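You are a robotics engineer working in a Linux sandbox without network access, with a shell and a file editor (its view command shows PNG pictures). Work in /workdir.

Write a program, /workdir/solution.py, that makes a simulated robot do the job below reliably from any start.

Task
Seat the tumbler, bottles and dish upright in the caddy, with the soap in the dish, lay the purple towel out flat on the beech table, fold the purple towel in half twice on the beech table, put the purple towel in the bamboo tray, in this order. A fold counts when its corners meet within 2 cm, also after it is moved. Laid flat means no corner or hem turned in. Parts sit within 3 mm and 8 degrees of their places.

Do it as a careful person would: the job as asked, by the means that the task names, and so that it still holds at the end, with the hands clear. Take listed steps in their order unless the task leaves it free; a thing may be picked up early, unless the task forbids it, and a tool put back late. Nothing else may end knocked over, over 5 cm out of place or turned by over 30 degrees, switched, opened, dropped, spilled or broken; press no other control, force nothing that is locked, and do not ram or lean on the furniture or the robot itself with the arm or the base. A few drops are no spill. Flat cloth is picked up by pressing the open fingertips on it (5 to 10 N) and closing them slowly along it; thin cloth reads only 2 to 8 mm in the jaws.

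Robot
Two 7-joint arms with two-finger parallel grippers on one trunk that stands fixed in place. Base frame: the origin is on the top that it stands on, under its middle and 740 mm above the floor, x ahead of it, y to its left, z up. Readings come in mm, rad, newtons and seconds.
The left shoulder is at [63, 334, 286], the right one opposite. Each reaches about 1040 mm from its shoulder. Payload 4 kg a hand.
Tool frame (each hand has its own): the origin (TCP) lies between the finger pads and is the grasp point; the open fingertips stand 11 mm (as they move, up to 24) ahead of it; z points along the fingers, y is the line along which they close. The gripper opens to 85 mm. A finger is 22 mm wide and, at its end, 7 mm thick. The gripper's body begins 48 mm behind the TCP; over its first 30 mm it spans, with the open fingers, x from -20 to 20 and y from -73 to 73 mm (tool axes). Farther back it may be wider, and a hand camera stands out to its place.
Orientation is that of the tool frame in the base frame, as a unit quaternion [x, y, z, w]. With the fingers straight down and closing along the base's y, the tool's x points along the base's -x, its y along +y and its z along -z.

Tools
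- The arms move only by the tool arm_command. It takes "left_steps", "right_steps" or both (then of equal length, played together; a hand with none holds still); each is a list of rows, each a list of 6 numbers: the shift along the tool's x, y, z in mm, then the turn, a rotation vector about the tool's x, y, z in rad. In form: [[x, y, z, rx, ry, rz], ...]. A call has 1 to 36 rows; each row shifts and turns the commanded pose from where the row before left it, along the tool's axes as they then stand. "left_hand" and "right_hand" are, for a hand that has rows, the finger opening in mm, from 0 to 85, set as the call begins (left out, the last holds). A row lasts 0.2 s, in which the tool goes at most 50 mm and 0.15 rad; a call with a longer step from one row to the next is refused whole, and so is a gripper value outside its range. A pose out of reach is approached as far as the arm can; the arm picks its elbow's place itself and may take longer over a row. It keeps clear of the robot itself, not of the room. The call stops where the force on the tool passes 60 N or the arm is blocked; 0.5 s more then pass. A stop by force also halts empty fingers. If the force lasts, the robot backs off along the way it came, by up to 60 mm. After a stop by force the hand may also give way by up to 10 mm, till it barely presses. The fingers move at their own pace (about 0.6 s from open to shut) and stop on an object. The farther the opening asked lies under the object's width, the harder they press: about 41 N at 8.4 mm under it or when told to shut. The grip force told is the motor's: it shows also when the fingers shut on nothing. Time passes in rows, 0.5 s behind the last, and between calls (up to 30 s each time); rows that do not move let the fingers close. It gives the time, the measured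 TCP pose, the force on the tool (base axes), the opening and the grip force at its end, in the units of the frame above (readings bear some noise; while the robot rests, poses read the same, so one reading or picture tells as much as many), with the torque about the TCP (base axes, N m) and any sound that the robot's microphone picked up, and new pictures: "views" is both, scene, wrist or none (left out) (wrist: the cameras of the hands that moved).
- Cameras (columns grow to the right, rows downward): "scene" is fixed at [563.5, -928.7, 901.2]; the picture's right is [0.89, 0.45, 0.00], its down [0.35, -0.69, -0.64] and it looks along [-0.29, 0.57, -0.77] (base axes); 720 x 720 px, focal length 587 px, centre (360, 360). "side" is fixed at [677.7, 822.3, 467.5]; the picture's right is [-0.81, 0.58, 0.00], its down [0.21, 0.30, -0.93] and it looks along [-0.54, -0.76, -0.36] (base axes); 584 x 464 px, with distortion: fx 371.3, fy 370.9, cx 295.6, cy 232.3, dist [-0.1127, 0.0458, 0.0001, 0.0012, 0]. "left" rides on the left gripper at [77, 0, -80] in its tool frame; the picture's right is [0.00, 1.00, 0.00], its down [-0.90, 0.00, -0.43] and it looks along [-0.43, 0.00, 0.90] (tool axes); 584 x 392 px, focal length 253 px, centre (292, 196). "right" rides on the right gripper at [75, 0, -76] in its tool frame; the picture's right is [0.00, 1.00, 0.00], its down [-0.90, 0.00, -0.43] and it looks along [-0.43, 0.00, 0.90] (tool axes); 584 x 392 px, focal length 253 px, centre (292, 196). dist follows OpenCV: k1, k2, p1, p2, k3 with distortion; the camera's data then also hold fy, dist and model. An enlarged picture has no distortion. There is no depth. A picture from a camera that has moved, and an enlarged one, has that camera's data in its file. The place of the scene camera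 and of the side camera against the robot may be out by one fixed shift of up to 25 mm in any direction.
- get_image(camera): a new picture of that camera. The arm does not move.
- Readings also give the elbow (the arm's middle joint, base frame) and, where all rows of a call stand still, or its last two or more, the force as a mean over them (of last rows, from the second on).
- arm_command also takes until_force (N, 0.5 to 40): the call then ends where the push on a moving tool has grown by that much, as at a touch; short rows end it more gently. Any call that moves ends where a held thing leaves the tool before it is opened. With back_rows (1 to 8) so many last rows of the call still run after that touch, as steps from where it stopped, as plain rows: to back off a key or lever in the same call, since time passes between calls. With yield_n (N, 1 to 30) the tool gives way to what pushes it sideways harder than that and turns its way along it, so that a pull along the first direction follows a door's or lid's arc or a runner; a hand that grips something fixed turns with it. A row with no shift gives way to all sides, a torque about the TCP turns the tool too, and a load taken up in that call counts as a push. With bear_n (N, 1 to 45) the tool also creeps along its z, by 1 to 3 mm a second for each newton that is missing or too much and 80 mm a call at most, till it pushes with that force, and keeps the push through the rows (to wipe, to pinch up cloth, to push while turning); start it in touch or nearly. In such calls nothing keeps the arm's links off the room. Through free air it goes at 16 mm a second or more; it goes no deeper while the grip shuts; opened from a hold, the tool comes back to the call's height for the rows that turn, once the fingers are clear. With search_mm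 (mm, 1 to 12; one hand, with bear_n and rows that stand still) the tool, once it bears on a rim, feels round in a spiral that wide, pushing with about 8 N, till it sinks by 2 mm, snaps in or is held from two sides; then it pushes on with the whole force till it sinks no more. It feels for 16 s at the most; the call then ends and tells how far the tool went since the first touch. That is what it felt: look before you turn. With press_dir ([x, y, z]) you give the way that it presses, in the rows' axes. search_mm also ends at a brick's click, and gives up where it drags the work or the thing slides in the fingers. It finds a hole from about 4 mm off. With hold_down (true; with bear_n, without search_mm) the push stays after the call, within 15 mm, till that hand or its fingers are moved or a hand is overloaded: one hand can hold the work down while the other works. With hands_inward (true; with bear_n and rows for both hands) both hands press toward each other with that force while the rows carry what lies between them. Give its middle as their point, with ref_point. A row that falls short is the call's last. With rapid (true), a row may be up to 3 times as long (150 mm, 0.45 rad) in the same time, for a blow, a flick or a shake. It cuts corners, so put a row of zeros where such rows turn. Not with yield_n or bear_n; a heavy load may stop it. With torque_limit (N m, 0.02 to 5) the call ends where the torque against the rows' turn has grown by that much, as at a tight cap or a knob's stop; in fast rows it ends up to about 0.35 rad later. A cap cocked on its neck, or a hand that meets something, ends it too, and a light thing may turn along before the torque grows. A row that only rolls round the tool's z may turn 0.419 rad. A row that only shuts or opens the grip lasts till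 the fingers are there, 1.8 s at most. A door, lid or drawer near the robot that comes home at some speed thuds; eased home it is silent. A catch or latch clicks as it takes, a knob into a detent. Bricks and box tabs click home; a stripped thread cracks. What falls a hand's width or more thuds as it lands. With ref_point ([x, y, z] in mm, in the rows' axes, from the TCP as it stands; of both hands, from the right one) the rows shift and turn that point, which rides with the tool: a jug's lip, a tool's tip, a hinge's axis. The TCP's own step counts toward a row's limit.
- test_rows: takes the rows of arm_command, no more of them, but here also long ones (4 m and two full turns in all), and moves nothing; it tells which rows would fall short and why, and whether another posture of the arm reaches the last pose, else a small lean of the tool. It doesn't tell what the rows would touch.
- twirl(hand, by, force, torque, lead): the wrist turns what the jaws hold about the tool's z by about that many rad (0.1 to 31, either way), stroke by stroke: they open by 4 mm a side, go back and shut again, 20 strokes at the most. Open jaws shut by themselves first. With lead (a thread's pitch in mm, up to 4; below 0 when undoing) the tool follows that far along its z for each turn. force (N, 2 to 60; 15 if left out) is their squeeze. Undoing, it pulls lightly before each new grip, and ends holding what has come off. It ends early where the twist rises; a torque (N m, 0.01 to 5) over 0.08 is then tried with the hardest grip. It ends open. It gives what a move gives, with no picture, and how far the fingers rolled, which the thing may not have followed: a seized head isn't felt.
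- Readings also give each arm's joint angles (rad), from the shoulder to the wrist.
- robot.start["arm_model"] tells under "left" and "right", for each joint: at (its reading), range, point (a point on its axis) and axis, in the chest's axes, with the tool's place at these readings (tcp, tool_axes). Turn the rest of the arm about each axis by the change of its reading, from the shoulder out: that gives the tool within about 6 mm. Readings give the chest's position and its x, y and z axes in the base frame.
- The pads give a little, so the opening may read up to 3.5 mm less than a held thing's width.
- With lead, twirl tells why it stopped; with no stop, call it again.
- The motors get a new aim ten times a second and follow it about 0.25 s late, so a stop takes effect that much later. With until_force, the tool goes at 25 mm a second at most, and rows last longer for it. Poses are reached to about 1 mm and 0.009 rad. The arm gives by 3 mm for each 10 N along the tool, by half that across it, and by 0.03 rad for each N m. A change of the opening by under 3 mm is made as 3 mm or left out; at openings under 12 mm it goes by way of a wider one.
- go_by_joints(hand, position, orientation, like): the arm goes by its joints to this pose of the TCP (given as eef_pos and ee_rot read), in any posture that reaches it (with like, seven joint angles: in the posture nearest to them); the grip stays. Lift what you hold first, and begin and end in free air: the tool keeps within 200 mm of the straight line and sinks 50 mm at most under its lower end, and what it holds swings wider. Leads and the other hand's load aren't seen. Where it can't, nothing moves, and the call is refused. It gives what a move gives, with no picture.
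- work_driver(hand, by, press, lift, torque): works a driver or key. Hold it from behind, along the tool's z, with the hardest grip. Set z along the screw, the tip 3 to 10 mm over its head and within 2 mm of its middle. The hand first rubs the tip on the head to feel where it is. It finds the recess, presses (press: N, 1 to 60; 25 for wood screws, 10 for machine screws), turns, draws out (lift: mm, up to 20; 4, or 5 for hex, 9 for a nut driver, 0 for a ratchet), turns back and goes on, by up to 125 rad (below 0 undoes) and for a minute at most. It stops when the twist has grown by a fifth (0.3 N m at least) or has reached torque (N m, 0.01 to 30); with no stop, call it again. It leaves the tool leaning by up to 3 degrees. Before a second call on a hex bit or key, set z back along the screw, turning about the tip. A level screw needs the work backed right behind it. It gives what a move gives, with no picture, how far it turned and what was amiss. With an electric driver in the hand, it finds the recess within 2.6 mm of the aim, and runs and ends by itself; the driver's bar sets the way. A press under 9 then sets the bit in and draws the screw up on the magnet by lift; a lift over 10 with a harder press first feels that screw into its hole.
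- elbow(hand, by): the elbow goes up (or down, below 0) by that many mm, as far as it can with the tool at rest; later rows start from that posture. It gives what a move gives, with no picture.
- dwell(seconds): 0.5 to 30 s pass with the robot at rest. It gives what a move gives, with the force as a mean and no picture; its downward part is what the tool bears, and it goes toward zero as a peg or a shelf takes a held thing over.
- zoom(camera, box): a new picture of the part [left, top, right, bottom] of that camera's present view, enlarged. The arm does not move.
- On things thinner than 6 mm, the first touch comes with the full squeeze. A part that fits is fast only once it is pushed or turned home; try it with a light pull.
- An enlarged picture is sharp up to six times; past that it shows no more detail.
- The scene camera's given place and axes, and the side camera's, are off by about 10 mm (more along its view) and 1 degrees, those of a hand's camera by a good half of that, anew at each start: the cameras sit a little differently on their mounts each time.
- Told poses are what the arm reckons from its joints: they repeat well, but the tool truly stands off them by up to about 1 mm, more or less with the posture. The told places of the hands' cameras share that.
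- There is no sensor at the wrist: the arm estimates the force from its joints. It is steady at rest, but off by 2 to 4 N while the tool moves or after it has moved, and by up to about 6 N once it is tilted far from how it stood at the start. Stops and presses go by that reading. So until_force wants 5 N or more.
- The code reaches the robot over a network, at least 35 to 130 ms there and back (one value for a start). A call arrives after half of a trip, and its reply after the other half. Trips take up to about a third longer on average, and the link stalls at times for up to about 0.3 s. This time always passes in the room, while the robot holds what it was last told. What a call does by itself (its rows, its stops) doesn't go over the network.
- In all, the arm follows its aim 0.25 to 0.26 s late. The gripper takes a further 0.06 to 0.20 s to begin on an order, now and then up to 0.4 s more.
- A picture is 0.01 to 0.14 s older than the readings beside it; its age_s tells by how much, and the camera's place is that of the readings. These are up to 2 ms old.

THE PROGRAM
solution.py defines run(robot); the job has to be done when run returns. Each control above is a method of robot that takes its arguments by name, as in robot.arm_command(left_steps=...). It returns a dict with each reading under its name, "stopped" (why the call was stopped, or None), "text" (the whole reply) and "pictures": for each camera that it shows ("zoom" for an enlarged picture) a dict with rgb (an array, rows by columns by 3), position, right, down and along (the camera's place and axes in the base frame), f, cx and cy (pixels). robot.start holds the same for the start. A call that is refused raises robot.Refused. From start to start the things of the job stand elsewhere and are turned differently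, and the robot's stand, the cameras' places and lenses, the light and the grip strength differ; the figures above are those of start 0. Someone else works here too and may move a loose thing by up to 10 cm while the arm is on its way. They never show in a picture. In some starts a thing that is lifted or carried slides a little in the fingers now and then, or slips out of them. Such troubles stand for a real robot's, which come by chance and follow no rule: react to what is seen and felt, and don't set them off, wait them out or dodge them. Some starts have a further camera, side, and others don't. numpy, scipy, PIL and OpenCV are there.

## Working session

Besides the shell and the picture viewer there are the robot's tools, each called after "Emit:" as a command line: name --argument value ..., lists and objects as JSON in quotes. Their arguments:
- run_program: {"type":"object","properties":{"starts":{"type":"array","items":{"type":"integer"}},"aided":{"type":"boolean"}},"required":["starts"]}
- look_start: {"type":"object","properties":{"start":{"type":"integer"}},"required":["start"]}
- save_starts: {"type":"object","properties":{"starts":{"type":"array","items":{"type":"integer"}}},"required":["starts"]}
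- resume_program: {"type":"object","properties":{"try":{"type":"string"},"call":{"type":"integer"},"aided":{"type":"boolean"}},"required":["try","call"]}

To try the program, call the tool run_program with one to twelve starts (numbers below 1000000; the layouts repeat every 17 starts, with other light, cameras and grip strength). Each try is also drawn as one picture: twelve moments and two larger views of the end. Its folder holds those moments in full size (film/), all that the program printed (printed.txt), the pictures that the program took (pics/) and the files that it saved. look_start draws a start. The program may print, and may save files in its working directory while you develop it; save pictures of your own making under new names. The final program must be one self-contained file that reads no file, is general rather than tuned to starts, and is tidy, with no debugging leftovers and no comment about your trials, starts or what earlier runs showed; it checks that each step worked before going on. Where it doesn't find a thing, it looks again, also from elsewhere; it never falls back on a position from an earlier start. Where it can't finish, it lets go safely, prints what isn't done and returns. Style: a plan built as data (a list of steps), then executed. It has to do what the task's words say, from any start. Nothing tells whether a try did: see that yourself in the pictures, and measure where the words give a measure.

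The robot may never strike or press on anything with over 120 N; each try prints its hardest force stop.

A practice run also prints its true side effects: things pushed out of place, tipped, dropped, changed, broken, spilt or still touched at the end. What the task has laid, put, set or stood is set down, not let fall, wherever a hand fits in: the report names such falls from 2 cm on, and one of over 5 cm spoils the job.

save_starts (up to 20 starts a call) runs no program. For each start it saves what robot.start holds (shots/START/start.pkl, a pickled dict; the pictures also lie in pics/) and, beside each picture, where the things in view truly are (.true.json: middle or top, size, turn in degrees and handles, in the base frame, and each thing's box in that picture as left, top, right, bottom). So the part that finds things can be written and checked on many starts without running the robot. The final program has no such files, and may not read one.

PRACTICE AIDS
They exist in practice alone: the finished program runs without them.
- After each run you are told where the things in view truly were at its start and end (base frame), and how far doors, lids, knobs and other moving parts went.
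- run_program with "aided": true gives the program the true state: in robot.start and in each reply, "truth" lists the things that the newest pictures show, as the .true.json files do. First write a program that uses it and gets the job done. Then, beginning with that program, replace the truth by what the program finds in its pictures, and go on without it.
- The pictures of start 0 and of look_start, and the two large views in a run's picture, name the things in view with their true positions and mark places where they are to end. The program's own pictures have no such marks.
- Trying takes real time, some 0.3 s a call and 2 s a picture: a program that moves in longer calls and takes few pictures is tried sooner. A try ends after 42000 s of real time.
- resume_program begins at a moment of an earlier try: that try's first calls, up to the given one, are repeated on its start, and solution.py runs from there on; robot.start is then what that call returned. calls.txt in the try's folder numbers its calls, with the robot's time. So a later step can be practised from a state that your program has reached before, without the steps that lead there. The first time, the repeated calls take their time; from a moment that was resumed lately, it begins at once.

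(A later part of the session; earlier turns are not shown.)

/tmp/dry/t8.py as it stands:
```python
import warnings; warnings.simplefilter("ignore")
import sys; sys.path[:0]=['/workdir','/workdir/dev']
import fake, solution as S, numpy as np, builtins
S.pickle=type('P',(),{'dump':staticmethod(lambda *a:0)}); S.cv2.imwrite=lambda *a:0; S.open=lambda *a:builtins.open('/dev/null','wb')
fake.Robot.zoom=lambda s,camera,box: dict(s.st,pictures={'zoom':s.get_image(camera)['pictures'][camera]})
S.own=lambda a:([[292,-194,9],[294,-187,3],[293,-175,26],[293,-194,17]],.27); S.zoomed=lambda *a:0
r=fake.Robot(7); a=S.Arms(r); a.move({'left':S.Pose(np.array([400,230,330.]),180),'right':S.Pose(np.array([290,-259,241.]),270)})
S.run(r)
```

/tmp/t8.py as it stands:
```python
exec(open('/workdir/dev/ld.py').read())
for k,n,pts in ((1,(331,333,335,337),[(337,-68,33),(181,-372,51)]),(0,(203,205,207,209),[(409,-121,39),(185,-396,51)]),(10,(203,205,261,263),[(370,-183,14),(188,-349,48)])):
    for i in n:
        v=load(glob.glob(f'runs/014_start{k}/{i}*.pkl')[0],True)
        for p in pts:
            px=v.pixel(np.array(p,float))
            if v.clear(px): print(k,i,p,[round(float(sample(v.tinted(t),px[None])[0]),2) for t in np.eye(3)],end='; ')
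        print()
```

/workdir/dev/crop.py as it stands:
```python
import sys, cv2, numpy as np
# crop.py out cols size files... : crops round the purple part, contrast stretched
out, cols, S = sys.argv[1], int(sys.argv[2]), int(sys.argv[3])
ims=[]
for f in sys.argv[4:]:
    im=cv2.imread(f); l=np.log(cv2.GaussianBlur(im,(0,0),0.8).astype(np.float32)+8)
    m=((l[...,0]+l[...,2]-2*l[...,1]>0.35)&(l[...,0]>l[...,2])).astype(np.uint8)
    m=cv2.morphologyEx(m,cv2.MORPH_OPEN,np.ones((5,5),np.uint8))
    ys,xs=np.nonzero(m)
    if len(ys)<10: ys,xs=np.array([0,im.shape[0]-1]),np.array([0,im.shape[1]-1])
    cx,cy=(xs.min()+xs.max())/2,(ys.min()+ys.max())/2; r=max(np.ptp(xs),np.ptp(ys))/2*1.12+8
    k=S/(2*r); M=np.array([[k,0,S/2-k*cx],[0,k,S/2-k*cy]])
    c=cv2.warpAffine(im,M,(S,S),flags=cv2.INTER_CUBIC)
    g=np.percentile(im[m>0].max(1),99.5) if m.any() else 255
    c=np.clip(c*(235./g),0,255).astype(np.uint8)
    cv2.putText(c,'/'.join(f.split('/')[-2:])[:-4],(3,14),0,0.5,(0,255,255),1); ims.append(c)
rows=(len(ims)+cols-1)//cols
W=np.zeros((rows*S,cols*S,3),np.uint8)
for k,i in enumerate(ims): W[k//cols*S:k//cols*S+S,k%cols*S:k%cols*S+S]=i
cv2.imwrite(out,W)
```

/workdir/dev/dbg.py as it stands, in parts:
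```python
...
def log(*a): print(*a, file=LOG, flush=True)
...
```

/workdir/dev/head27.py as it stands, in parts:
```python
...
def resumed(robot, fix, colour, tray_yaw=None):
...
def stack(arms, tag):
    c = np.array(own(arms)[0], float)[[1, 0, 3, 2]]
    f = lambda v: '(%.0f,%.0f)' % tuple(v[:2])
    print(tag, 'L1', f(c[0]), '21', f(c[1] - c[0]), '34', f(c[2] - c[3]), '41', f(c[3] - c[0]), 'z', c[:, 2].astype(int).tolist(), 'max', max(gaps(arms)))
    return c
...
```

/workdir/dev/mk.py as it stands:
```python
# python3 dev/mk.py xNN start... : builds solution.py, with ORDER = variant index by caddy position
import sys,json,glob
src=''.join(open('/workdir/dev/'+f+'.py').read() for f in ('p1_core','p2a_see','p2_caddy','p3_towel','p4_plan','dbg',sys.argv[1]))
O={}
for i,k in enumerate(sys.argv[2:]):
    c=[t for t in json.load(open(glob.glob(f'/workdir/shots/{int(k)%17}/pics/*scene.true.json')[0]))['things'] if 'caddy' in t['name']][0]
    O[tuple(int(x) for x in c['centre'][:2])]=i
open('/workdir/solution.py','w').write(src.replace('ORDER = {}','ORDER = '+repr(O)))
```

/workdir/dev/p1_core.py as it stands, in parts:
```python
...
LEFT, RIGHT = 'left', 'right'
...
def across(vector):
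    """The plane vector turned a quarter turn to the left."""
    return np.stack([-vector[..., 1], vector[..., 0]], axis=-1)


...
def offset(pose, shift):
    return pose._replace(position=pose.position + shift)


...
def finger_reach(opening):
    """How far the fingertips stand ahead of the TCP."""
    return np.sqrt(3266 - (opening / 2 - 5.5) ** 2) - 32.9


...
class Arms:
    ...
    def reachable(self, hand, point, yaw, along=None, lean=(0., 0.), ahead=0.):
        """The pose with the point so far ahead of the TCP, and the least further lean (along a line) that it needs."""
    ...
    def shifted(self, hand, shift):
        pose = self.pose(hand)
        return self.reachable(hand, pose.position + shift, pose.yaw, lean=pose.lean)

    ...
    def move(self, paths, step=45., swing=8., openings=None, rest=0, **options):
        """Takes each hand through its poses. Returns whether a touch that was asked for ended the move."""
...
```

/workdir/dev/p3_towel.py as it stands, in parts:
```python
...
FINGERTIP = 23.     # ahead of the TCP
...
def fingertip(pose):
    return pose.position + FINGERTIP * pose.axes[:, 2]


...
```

```bash
cd /workdir; grep -v "PIC" runs/031_start24/log.txt | cut -c1-150 | sed 's/,0\.[0-9]*)//' | tail -48; python3 dev/crop.py /tmp/a.png 4 400 $(ls runs/031_start24/*.png | grep -E "corner_gap|survey" | tail -8)
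```

```text
010_draw_out_rise t288 R[311, -140, 259]w60.4F2 ([[293,-198,9],[295,-191,3],[293,-188,24],[294,-199,17]]  
011_outline_survey t291 L[400, 231, 330]w0.0F1 R[421, -89, 369]w85.2F1 ([[293,-198,9],[295,-191,3],[293,-188,24],[294,-199,17]]  
013_even_out_corner_gap t294 L[400, 230, 330]w0.0F1 R[290, -263, 242]w85.2F1 ([[293,-198,9],[295,-191,3],[293,-188,24],[294,-199,17]]  
   # spread [ 4.4 11. ] [[4.0, 1.5], [5.0, 0.5]]
   # corner 0 [ 293.2 -187.8]
   # oblong [249.7 156.  246.8 158.9] [2.5] 4.45 [6.5 5.7 4.1 5.3]
015_put_in_park_both t297 L[400, 231, 330]w0.0F1 R[401, -450, 330]w85.2F2 ([[293,-198,9],[295,-191,3],[293,-188,24],[294,-199,17]]  
016_put_in_find_tray t300 L[400, 328, 340]w85.2F2 ([[293,-198,9],[295,-191,3],[293,-188,24],[294,-199,17]]  
018_put_in_find_tray t302 L[400, 217, 340]w85.2F1 ([[293,-198,9],[295,-191,3],[293,-188,24],[294,-199,17]]  
   # tray [400.6 259.1  -1.6] -1.46 0.93
020_take_park_both t307 L[400, 231, 330]w85.2F1 R[400, -450, 330]w85.2F1 ([[293,-198,9],[295,-191,3],[293,-188,24],[294,-199,17]]  
021_take_pinch t313 L[496, -90, 41]w80.4F1 R[323, -95, 41]w80.4F2 ([[293,-198,9],[295,-191,3],[293,-188,24],[294,-199,17]]  
022_take_pinch t314 L[496, -90, 31]w80.4F0 R[323, -95, 33]w80.4F1 ([[293,-198,9],[295,-191,3],[293,-187,25],[294,-199,17]]  
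023_take_pinch t317 L[500, -140, 35]w20.8F20 R[328, -142, 34]w26.8F27 ([[298,-218,11],[300,-213,3],[302,-198,36],[298,-217,21]]  
024_put_in_take t320 L[480, 196, 117]w19.2F1 R[312, 198, 120]w17.2F2 ([[276,150,36],[275,154,32],[277,148,64],[278,141,45]]  
026_put_in t324 L[485, 263, 47]w18.8F3 R[318, 268, 49]w17.2F5 ([[280,194,15],[278,200,9],[280,212,35],[281,193,23]]  
028_put_in t325 L[486, 264, 44]w18.8F9 R[318, 270, 45]w17.2F8 ([[281,195,16],[279,201,9],[281,216,37],[281,194,24]]  
029_put_in t326 L[485, 274, 40]w40.8F10 R[319, 280, 40]w41.2F9 ([[281,192,15],[279,198,9],[280,213,34],[281,192,24]]  
030_put_in t328 L[486, 283, 34]w62.0F12 R[320, 290, 35]w61.6F12 ([[280,193,16],[279,198,9],[281,214,34],[281,193,24]]  
031_put_in t329 L[487, 292, 28]w82.4F13 R[320, 299, 28]w82.8F12 ([[280,194,16],[279,199,9],[280,215,34],[281,194,24]]  
032_put_in_rise t332 L[486, 350, 256]w80.0F2 R[320, 236, 250]w80.4F3 ([[280,192,15],[278,198,9],[279,209,31],[281,191,23]]  
033_outline_survey t338 L[401, 280, 371]w85.2F1 R[399, -449, 333]w80.4F2 ([[280,192,15],[278,198,9],[279,209,31],[281,191,23]]  
035_even_out_corner_gap t340 L[276, 125, 237]w85.2F1 R[400, -449, 330]w80.4F1 ([[280,192,15],[278,198,9],[279,209,31],[281,191,23]]  
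   # spread [ 3.  22.6] [[5.0, 5.0], [5.5, 4.5], [7.0, 3.5]]
   # corner 0 [279.7 210.5]
037_draw_out_draw_out t344 L[305, 255, 52]w60.4F1 ([[280,192,15],[278,198,9],[279,209,31],[281,191,23]]  
038_draw_out_draw_out t345 L[306, 255, 44]w60.4F2 ([[280,192,16],[279,197,9],[279,209,27],[281,191,23]]  
039_draw_out_draw_out t346 L[308, 243, 43]w36.0F10 ([[282,189,16],[280,195,9],[281,206,26],[283,189,23]]  
040_draw_out_draw_out t348 L[308, 248, 45]w34.8F9 ([[282,186,16],[280,192,9],[277,211,28],[283,186,26]]  
041_draw_out_draw_out t349 L[310, 242, 43]w60.0F3 ([[286,170,15],[284,176,9],[280,193,28],[287,170,24]]  
042_draw_out_rise t351 L[309, 243, 259]w60.0F1 ([[286,170,15],[284,175,9],[280,190,29],[287,170,24]]  
043_outline_survey t353 L[401, 279, 369]w84.8F1 R[400, -449, 330]w80.4F2 ([[286,170,15],[284,175,9],[280,190,29],[287,170,24]]  
045_even_out_corner_gap t356 L[282, 104, 236]w84.8F1 R[399, -449, 331]w80.4F2 ([[286,170,15],[284,175,9],[280,190,29],[287,170,24]]  
046_corner_gap_raise_elbow t357 L[282, 104, 236]w84.8F1 ([[286,170,15],[284,175,9],[280,190,29],[287,170,24]]  
   # spread [ 4.9 27.8] [[4.0, 10.0], [6.5, 5.0], [7.5, 4.5]]
   # corner 0 [285.  193.9]
048_draw_out_draw_out t361 L[304, 241, 52]w60.0F2 ([[286,170,15],[284,175,9],[280,190,28],[287,170,24]]  
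049_draw_out_draw_out t362 L[304, 241, 47]w60.0F2 ([[286,170,15],[284,175,9],[281,191,27],[288,170,24]]  
050_draw_out_draw_out t364 L[306, 230, 44]w36.4F9 ([[287,171,15],[285,175,9],[282,192,24],[288,171,22]]  
051_draw_out_draw_out t365 L[307, 234, 44]w36.4F9 ([[288,170,16],[285,174,9],[281,193,29],[288,170,22]]  
052_draw_out_draw_out t366 L[307, 229, 41]w60.8F5 ([[288,169,16],[285,170,9],[285,182,40],[288,169,21]]  
053_draw_out_rise t368 L[308, 228, 259]w60.4F1 ([[287,170,15],[285,170,9],[284,180,43],[289,170,21]]  
054_outline_survey t371 L[401, 279, 370]w85.2F2 R[400, -449, 331]w80.4F2 ([[287,170,15],[285,170,9],[284,180,43],[289,170,21]]  
056_even_out_corner_gap t373 L[279, 100, 237]w85.2F1 R[400, -449, 330]w80.4F1 ([[287,170,15],[285,170,9],[284,180,43],[289,170,21]]  
057_corner_gap_raise_elbow t375 L[279, 101, 237]w85.2F1 ([[287,170,15],[285,170,9],[284,180,43],[289,170,21]]  
   # spread [ 6.3 18.3] [[6.5, 8.0], [7.5, 7.0], [10.0, 5.5]]
   # corner 0 [284.7 181.7]
   # in tray [398.9 235. ] [1.  0.1] [260.7 137.7] 33285.64
```

View /tmp/a.png

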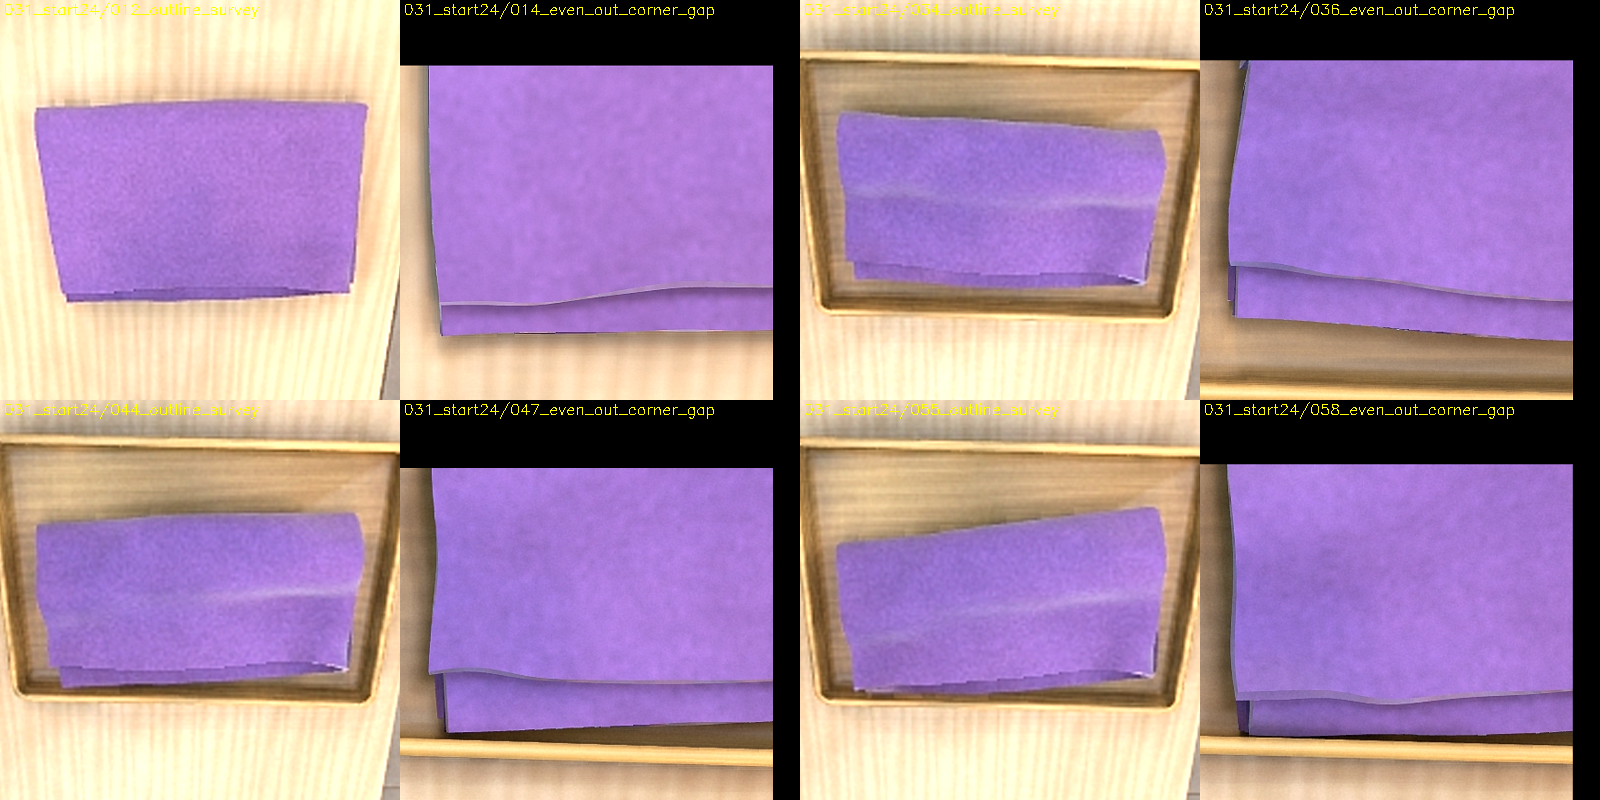

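```bash
cd /workdir; awk '$2>335 && $2<346' runs/031_start24/calls.txt; cat dev/head27.py > dev/x27.py; cat >> dev/x27.py <<'E'
def inch2(arms, h, corner, sign, w0, w1, rocks, tag, force=8, slides=(12, 6), floor=6, inset=18):
    u = np.array([0., -sign]); spot = corner[:2] + (20, inset + w0 / 2); dz = finger_reach(w1) - finger_reach(w0)
    def pose(p, a): return arms.reachable(h, p, 180, across(u), a * u, FINGERTIP)
    arms.move({h: [pose((*spot, floor + z), -rocks[0]) for z in (60, 34, 22)]}, openings={h: w0})
    for a, w, s, z in ((-rocks[0], w1, slides[0], dz / 2), (rocks[1], w0, slides[1], -dz / 2)):
        arms.move({h: pose(fingertip(arms.pose(h)), a)}, rest=2, bear_n=force)
        if w == w0 and sign > 0: stack(arms, '  rocked')
        arms.move({h: offset(arms.pose(h), np.r_[s * u, z])}, rest=1, openings={h: w}, bear_n=force)
        if w == w1 and sign > 0: stack(arms, '  closed')
    with suppress(Slip): arms.move({h: arms.shifted(h, (0, 0, 45))}, step=25)
    return stack(arms, tag)
def run(robot):
    try:
        arms, w = resumed(robot, FIX, COL); h = LEFT
        c = stack(arms, 'start')
        arms.move({h: arms.reachable(h, (305, 250, 150), 180)})
        for w0, w1, rocks, force in ((60, 36, (3, 11), 8), (60, 36, (3, 15), 8), (52, 32, (3, 11), 8), (60, 36, (0, 11), 12), (70, 46, (3, 10), 8)):
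            for _ in range(2):
                if c[3, 1] - c[2, 1] < 14: c = inch2(arms, h, c[3], -1, 60, 40, (5, 5), 'back', slides=(8, 0))
            c = inch2(arms, h, c[3], 1, w0, w1, rocks, f'GO {w0} {w1} {rocks} {force}', force, (10, 4) if c[0, 1] > 190 else (4, 0))
    except Exception as t: log('FAIL', traceback.format_exc()); print('failed', str(t)[:80])
E
python3 dev/mk.py x27; cd /tmp/dry; sed -i 's/^S.own=.*; S.zoomed/S.own=lambda a:([[280,192,15],[278,198,9],[279,209,31],[281,191,23]],.27); S.zoomed/; s/a.move({.*$/a.move({"left":S.Pose(np.array([276,125,237.]),270),"right":S.Pose(np.array([400,-450,330.]),180)})/' t8.py; python3 t8.py | tail -2; grep FAIL log.txt
```

```text
157 337.7 s arm_command
158 337.8 s get_image
159 339.9 s arm_command
160 340.0 s zoom
161 343.8 s arm_command
162 345.1 s arm_command
  rocked L1 (278,198) 21 (2,-6) 34 (2,-18) 41 (1,11) z [9, 15, 23, 31] max 18
GO 70 46 (3, 10) 8 L1 (278,198) 21 (2,-6) 34 (2,-18) 41 (1,11) z [9, 15, 23, 31] max 18
```

```bash
cd /workdir; wc -l dev/p*.py solution.py; cat dev/x27.py
```

```text
   472 dev/p1_core.py
   502 dev/p2_caddy.py
   257 dev/p2a_see.py
   812 dev/p3_towel.py
    65 dev/p4_plan.py
    12 dev/pi.py
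    18 dev/pi2.py
    15 dev/plan.py
  2257 solution.py
  4410 total

ARMS = []
KINDS = {'caddy': CADDY, 'tumbler': TUMBLER, 'bottle': BOTTLE, 'dish': DISH, 'soap': SOAP}
def show(a):
    if isinstance(a, Thing):
        T = [t for t in ARMS[0].state.get('truth') or [] if t['name'].split()[-1] == a.kind.name and 'centre' in t] if ARMS else []
        s = f"{a.kind.name[:4]}{a.middle.round().astype(int).tolist()}t{a.tilt:.1f}".replace(' ', '')
        if T:
            t = min(T, key=lambda t: length(t['centre'] - a.middle)); e = a.middle - t['centre']
            s += f"/{t['tilt']} e({e[0]:.1f},{e[1]:.1f},{e[2]:.1f})"
            if a.kind.size[0] != a.kind.size[1]: s += f"y{wrap(2 * (bearing(a.axes[:, 1]) - t['yaw'])) / 2:.1f}"
        return s
    if isinstance(a, Transfer): return f"{a.part.kind.name} c{a.cost:.0f} to {a.seat.middle.round()} t{a.seat.tilt:.0f} lean {length(a.pick.lean):.0f}/{length(a.place.lean):.0f} yaw {a.pick.yaw:.0f}/{a.place.yaw:.0f} h{a.height}"
    return str(a.round(1)) if isinstance(a, np.ndarray) else f'{a:.2f}' if isinstance(a, float) else str(a)
def NOTE(*a):
    log('   #', *[show(x) for x in a])
    if a[0] == 'TROUBLE':
        if not isinstance(a[1], Trouble): log(traceback.format_exc())
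        scene(ARMS[0])
def scene(arms): arms.call('get_image', camera='scene')
def side(arms):
    try: arms.call('get_image', camera='side')
    except Trouble: pass
def LOOK(arms): side(arms)
_carry = TowelWork.carry
def carry(self, paths, **k):
    _carry(self, paths, **k)
    if 'put_in' in callers(): side(self.arms)
TowelWork.carry = carry
_tt = TowelWork.take_tip
def take_tip(self, hand):
    d = _tt(self, hand); log('TIP', hand, round(d)); return d
TowelWork.take_tip = take_tip
def named(name):
    f = getattr(TowelWork, name)
    def g(self, *a, **k):
        if callers()[-1] == 'spread': print(name, end=' ')
        return f(self, *a, **k)
    setattr(TowelWork, name, g)
for n in ('open_up', 'drape', 'draw_back'): named(n)
def gaps(arms):
    if not own(arms): return [0, 0, 0]
    c = np.array(own(arms)[0], float); d = lambda i, j: int(round(length(c[i, :2] - c[j, :2])))
    return [d(0, 1), d(2, 3), max(d(0, 2), d(0, 3), d(1, 2), d(1, 3))]
def setup(robot):
    arms = Arms(robot); ARMS[:] = [arms]; w = TowelWork(arms); cd = truth(arms, 'caddy')[0]
    return arms, w, Thing(CADDY, np.r_[cd['centre'][:2], 6.], turn((0, 0, cd['yaw'] + 90)))
def resumed(robot, fix, colour, tray_yaw=None):
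    st = dict(robot.start); pics = {}
    st.update(robot.arm_command(left_steps=[[0.] * 6], right_steps=[[0.] * 6]))
    for h in HANDS: r = robot.get_image(camera=h); pics[h] = r['pictures'][h]; st.update(r)
    st['pictures'] = pics
    class R:
        start = st
        def __getattr__(self, n): return getattr(robot, n)
    arms, w, caddy = setup(R())
    for h in HANDS: arms.lenses[h].refit(np.array(fix[h])); arms.table_colour[h] = np.array(colour[h])
    w.low = caddy.place(CUBE * caddy.kind.size / 2)[:, 1].max()
    arms.obstacles = np.vstack([TRUNK_SHAPE] + [balls(*caddy.place([(-110, 0, z), (110, 0, z)]), 42) for z in (14, 64)])
    t = truth(arms, 'towel tray')[0]
    w.tray = Thing(TRAY, np.r_[t['top'][:2], 0.], turn((0, 0, wrap(2 * (t['yaw'] + 90)) / 2)))
    w.high = w.tray.points[:, 1].min() - 3; w.middle = (w.low + w.high) / 2
    w.flat_y = float(np.clip(-60., w.low + 180, w.high - 165)); w.fold_y = float(np.clip(-50., w.low + 230, w.high - 192)); w.spot = (330, w.flat_y)
    return arms, w
FIX={'left': [2.231, -0.399, 1.458, 0.653, 0.479, 0.03], 'right': [3.638, -1.273, 5.652, 0.226, 0.042, -0.17]}
COL={'left': [5.340000152587891, 5.201000213623047, 5.0320000648498535], 'right': [5.311999797821045, 5.171000003814697, 5.002999782562256]}
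ORDER = {}
LIMIT = [0]
def stack(arms, tag):
    c = np.array(own(arms)[0], float)[[1, 0, 3, 2]]
    f = lambda v: '(%.0f,%.0f)' % tuple(v[:2])
    print(tag, 'L1', f(c[0]), '21', f(c[1] - c[0]), '34', f(c[2] - c[3]), '41', f(c[3] - c[0]), 'z', c[:, 2].astype(int).tolist(), 'max', max(gaps(arms)))
    return c
def zoomed(arms, tag):
    p = arms.robot.get_image(camera='scene')['pictures']['scene']
    v = View(p, np.eye(3), np.zeros(6)); q = v.pixel(np.array(own(arms)[0], float).mean(0) + (40, 50, 0))
    arms.call('zoom', camera='scene', box=[int(x) for x in np.r_[q - 60, q + 60]])
def press(arms, hand, spot, w, lean=0., force=8, top=28.):
    lean = np.array([0., lean])
    arms.move({hand: [arms.reachable(hand, (*spot, z), 180, lean=lean, ahead=finger_reach(w)) for z in (90, top + 12, top)]}, openings={hand: w})
    arms.grip({hand: w}, rows=2, bear_n=force)
def lift(arms, hand, follow):
    with suppress(Slip): arms.move({hand: [arms.shifted(hand, (0, -follow, 14)), arms.shifted(hand, (0, -follow, 70))]}, step=10)
def inch(arms, h, corner, sign, w0, w1, rock, tag, force=8, inx=24, iny=12, slides=(1, 1)):
    u = np.array([0., -sign]); spot = corner[:2] + (inx, iny + w0 / 2); a = (w0 - w1) / 2
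    def pose(z, shift, lean, w): return arms.reachable(h, (*(spot + shift * u), z), 180, lean=-lean * u, ahead=finger_reach(w))
    arms.move({h: [pose(z, 0, rock, w0) for z in (90, 40, 24)]}, openings={h: w0})
    arms.grip({h: w0}, rows=3, bear_n=force)
    arms.move({h: offset(arms.pose(h), np.r_[slides[0] * a * u, 0])}, step=25, rest=2, openings={h: w1}, bear_n=force); stack(arms, tag + ' closed')
    if rock:
        tip = fingertip(arms.pose(h)); p = Pose(tip, 180, rock * u)
        arms.move({h: offset(p, -FINGERTIP * p.axes[:, 2])}, rest=1, bear_n=force)
    arms.move({h: offset(arms.pose(h), np.r_[slides[1] * a * u, 0])}, step=25, rest=2, openings={h: w0}, bear_n=force); stack(arms, '  opened')
    lift(arms, h, 0); return stack(arms, '  lifted')
def inch2(arms, h, corner, sign, w0, w1, rocks, tag, force=8, slides=(12, 6), floor=6, inset=18):
    u = np.array([0., -sign]); spot = corner[:2] + (20, inset + w0 / 2); dz = finger_reach(w1) - finger_reach(w0)
    def pose(p, a): return arms.reachable(h, p, 180, across(u), a * u, FINGERTIP)
    arms.move({h: [pose((*spot, floor + z), -rocks[0]) for z in (60, 34, 22)]}, openings={h: w0})
    for a, w, s, z in ((-rocks[0], w1, slides[0], dz / 2), (rocks[1], w0, slides[1], -dz / 2)):
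        arms.move({h: pose(fingertip(arms.pose(h)), a)}, rest=2, bear_n=force)
        if w == w0 and sign > 0: stack(arms, '  rocked')
        arms.move({h: offset(arms.pose(h), np.r_[s * u, z])}, rest=1, openings={h: w}, bear_n=force)
        if w == w1 and sign > 0: stack(arms, '  closed')
    with suppress(Slip): arms.move({h: arms.shifted(h, (0, 0, 45))}, step=25)
    return stack(arms, tag)
def run(robot):
    try:
        arms, w = resumed(robot, FIX, COL); h = LEFT
        c = stack(arms, 'start')
        arms.move({h: arms.reachable(h, (305, 250, 150), 180)})
        for w0, w1, rocks, force in ((60, 36, (3, 11), 8), (60, 36, (3, 15), 8), (52, 32, (3, 11), 8), (60, 36, (0, 11), 12), (70, 46, (3, 10), 8)):
            for _ in range(2):
                if c[3, 1] - c[2, 1] < 14: c = inch2(arms, h, c[3], -1, 60, 40, (5, 5), 'back', slides=(8, 0))
            c = inch2(arms, h, c[3], 1, w0, w1, rocks, f'GO {w0} {w1} {rocks} {force}', force, (10, 4) if c[0, 1] > 190 else (4, 0))
    except Exception as t: log('FAIL', traceback.format_exc()); print('failed', str(t)[:80])
```

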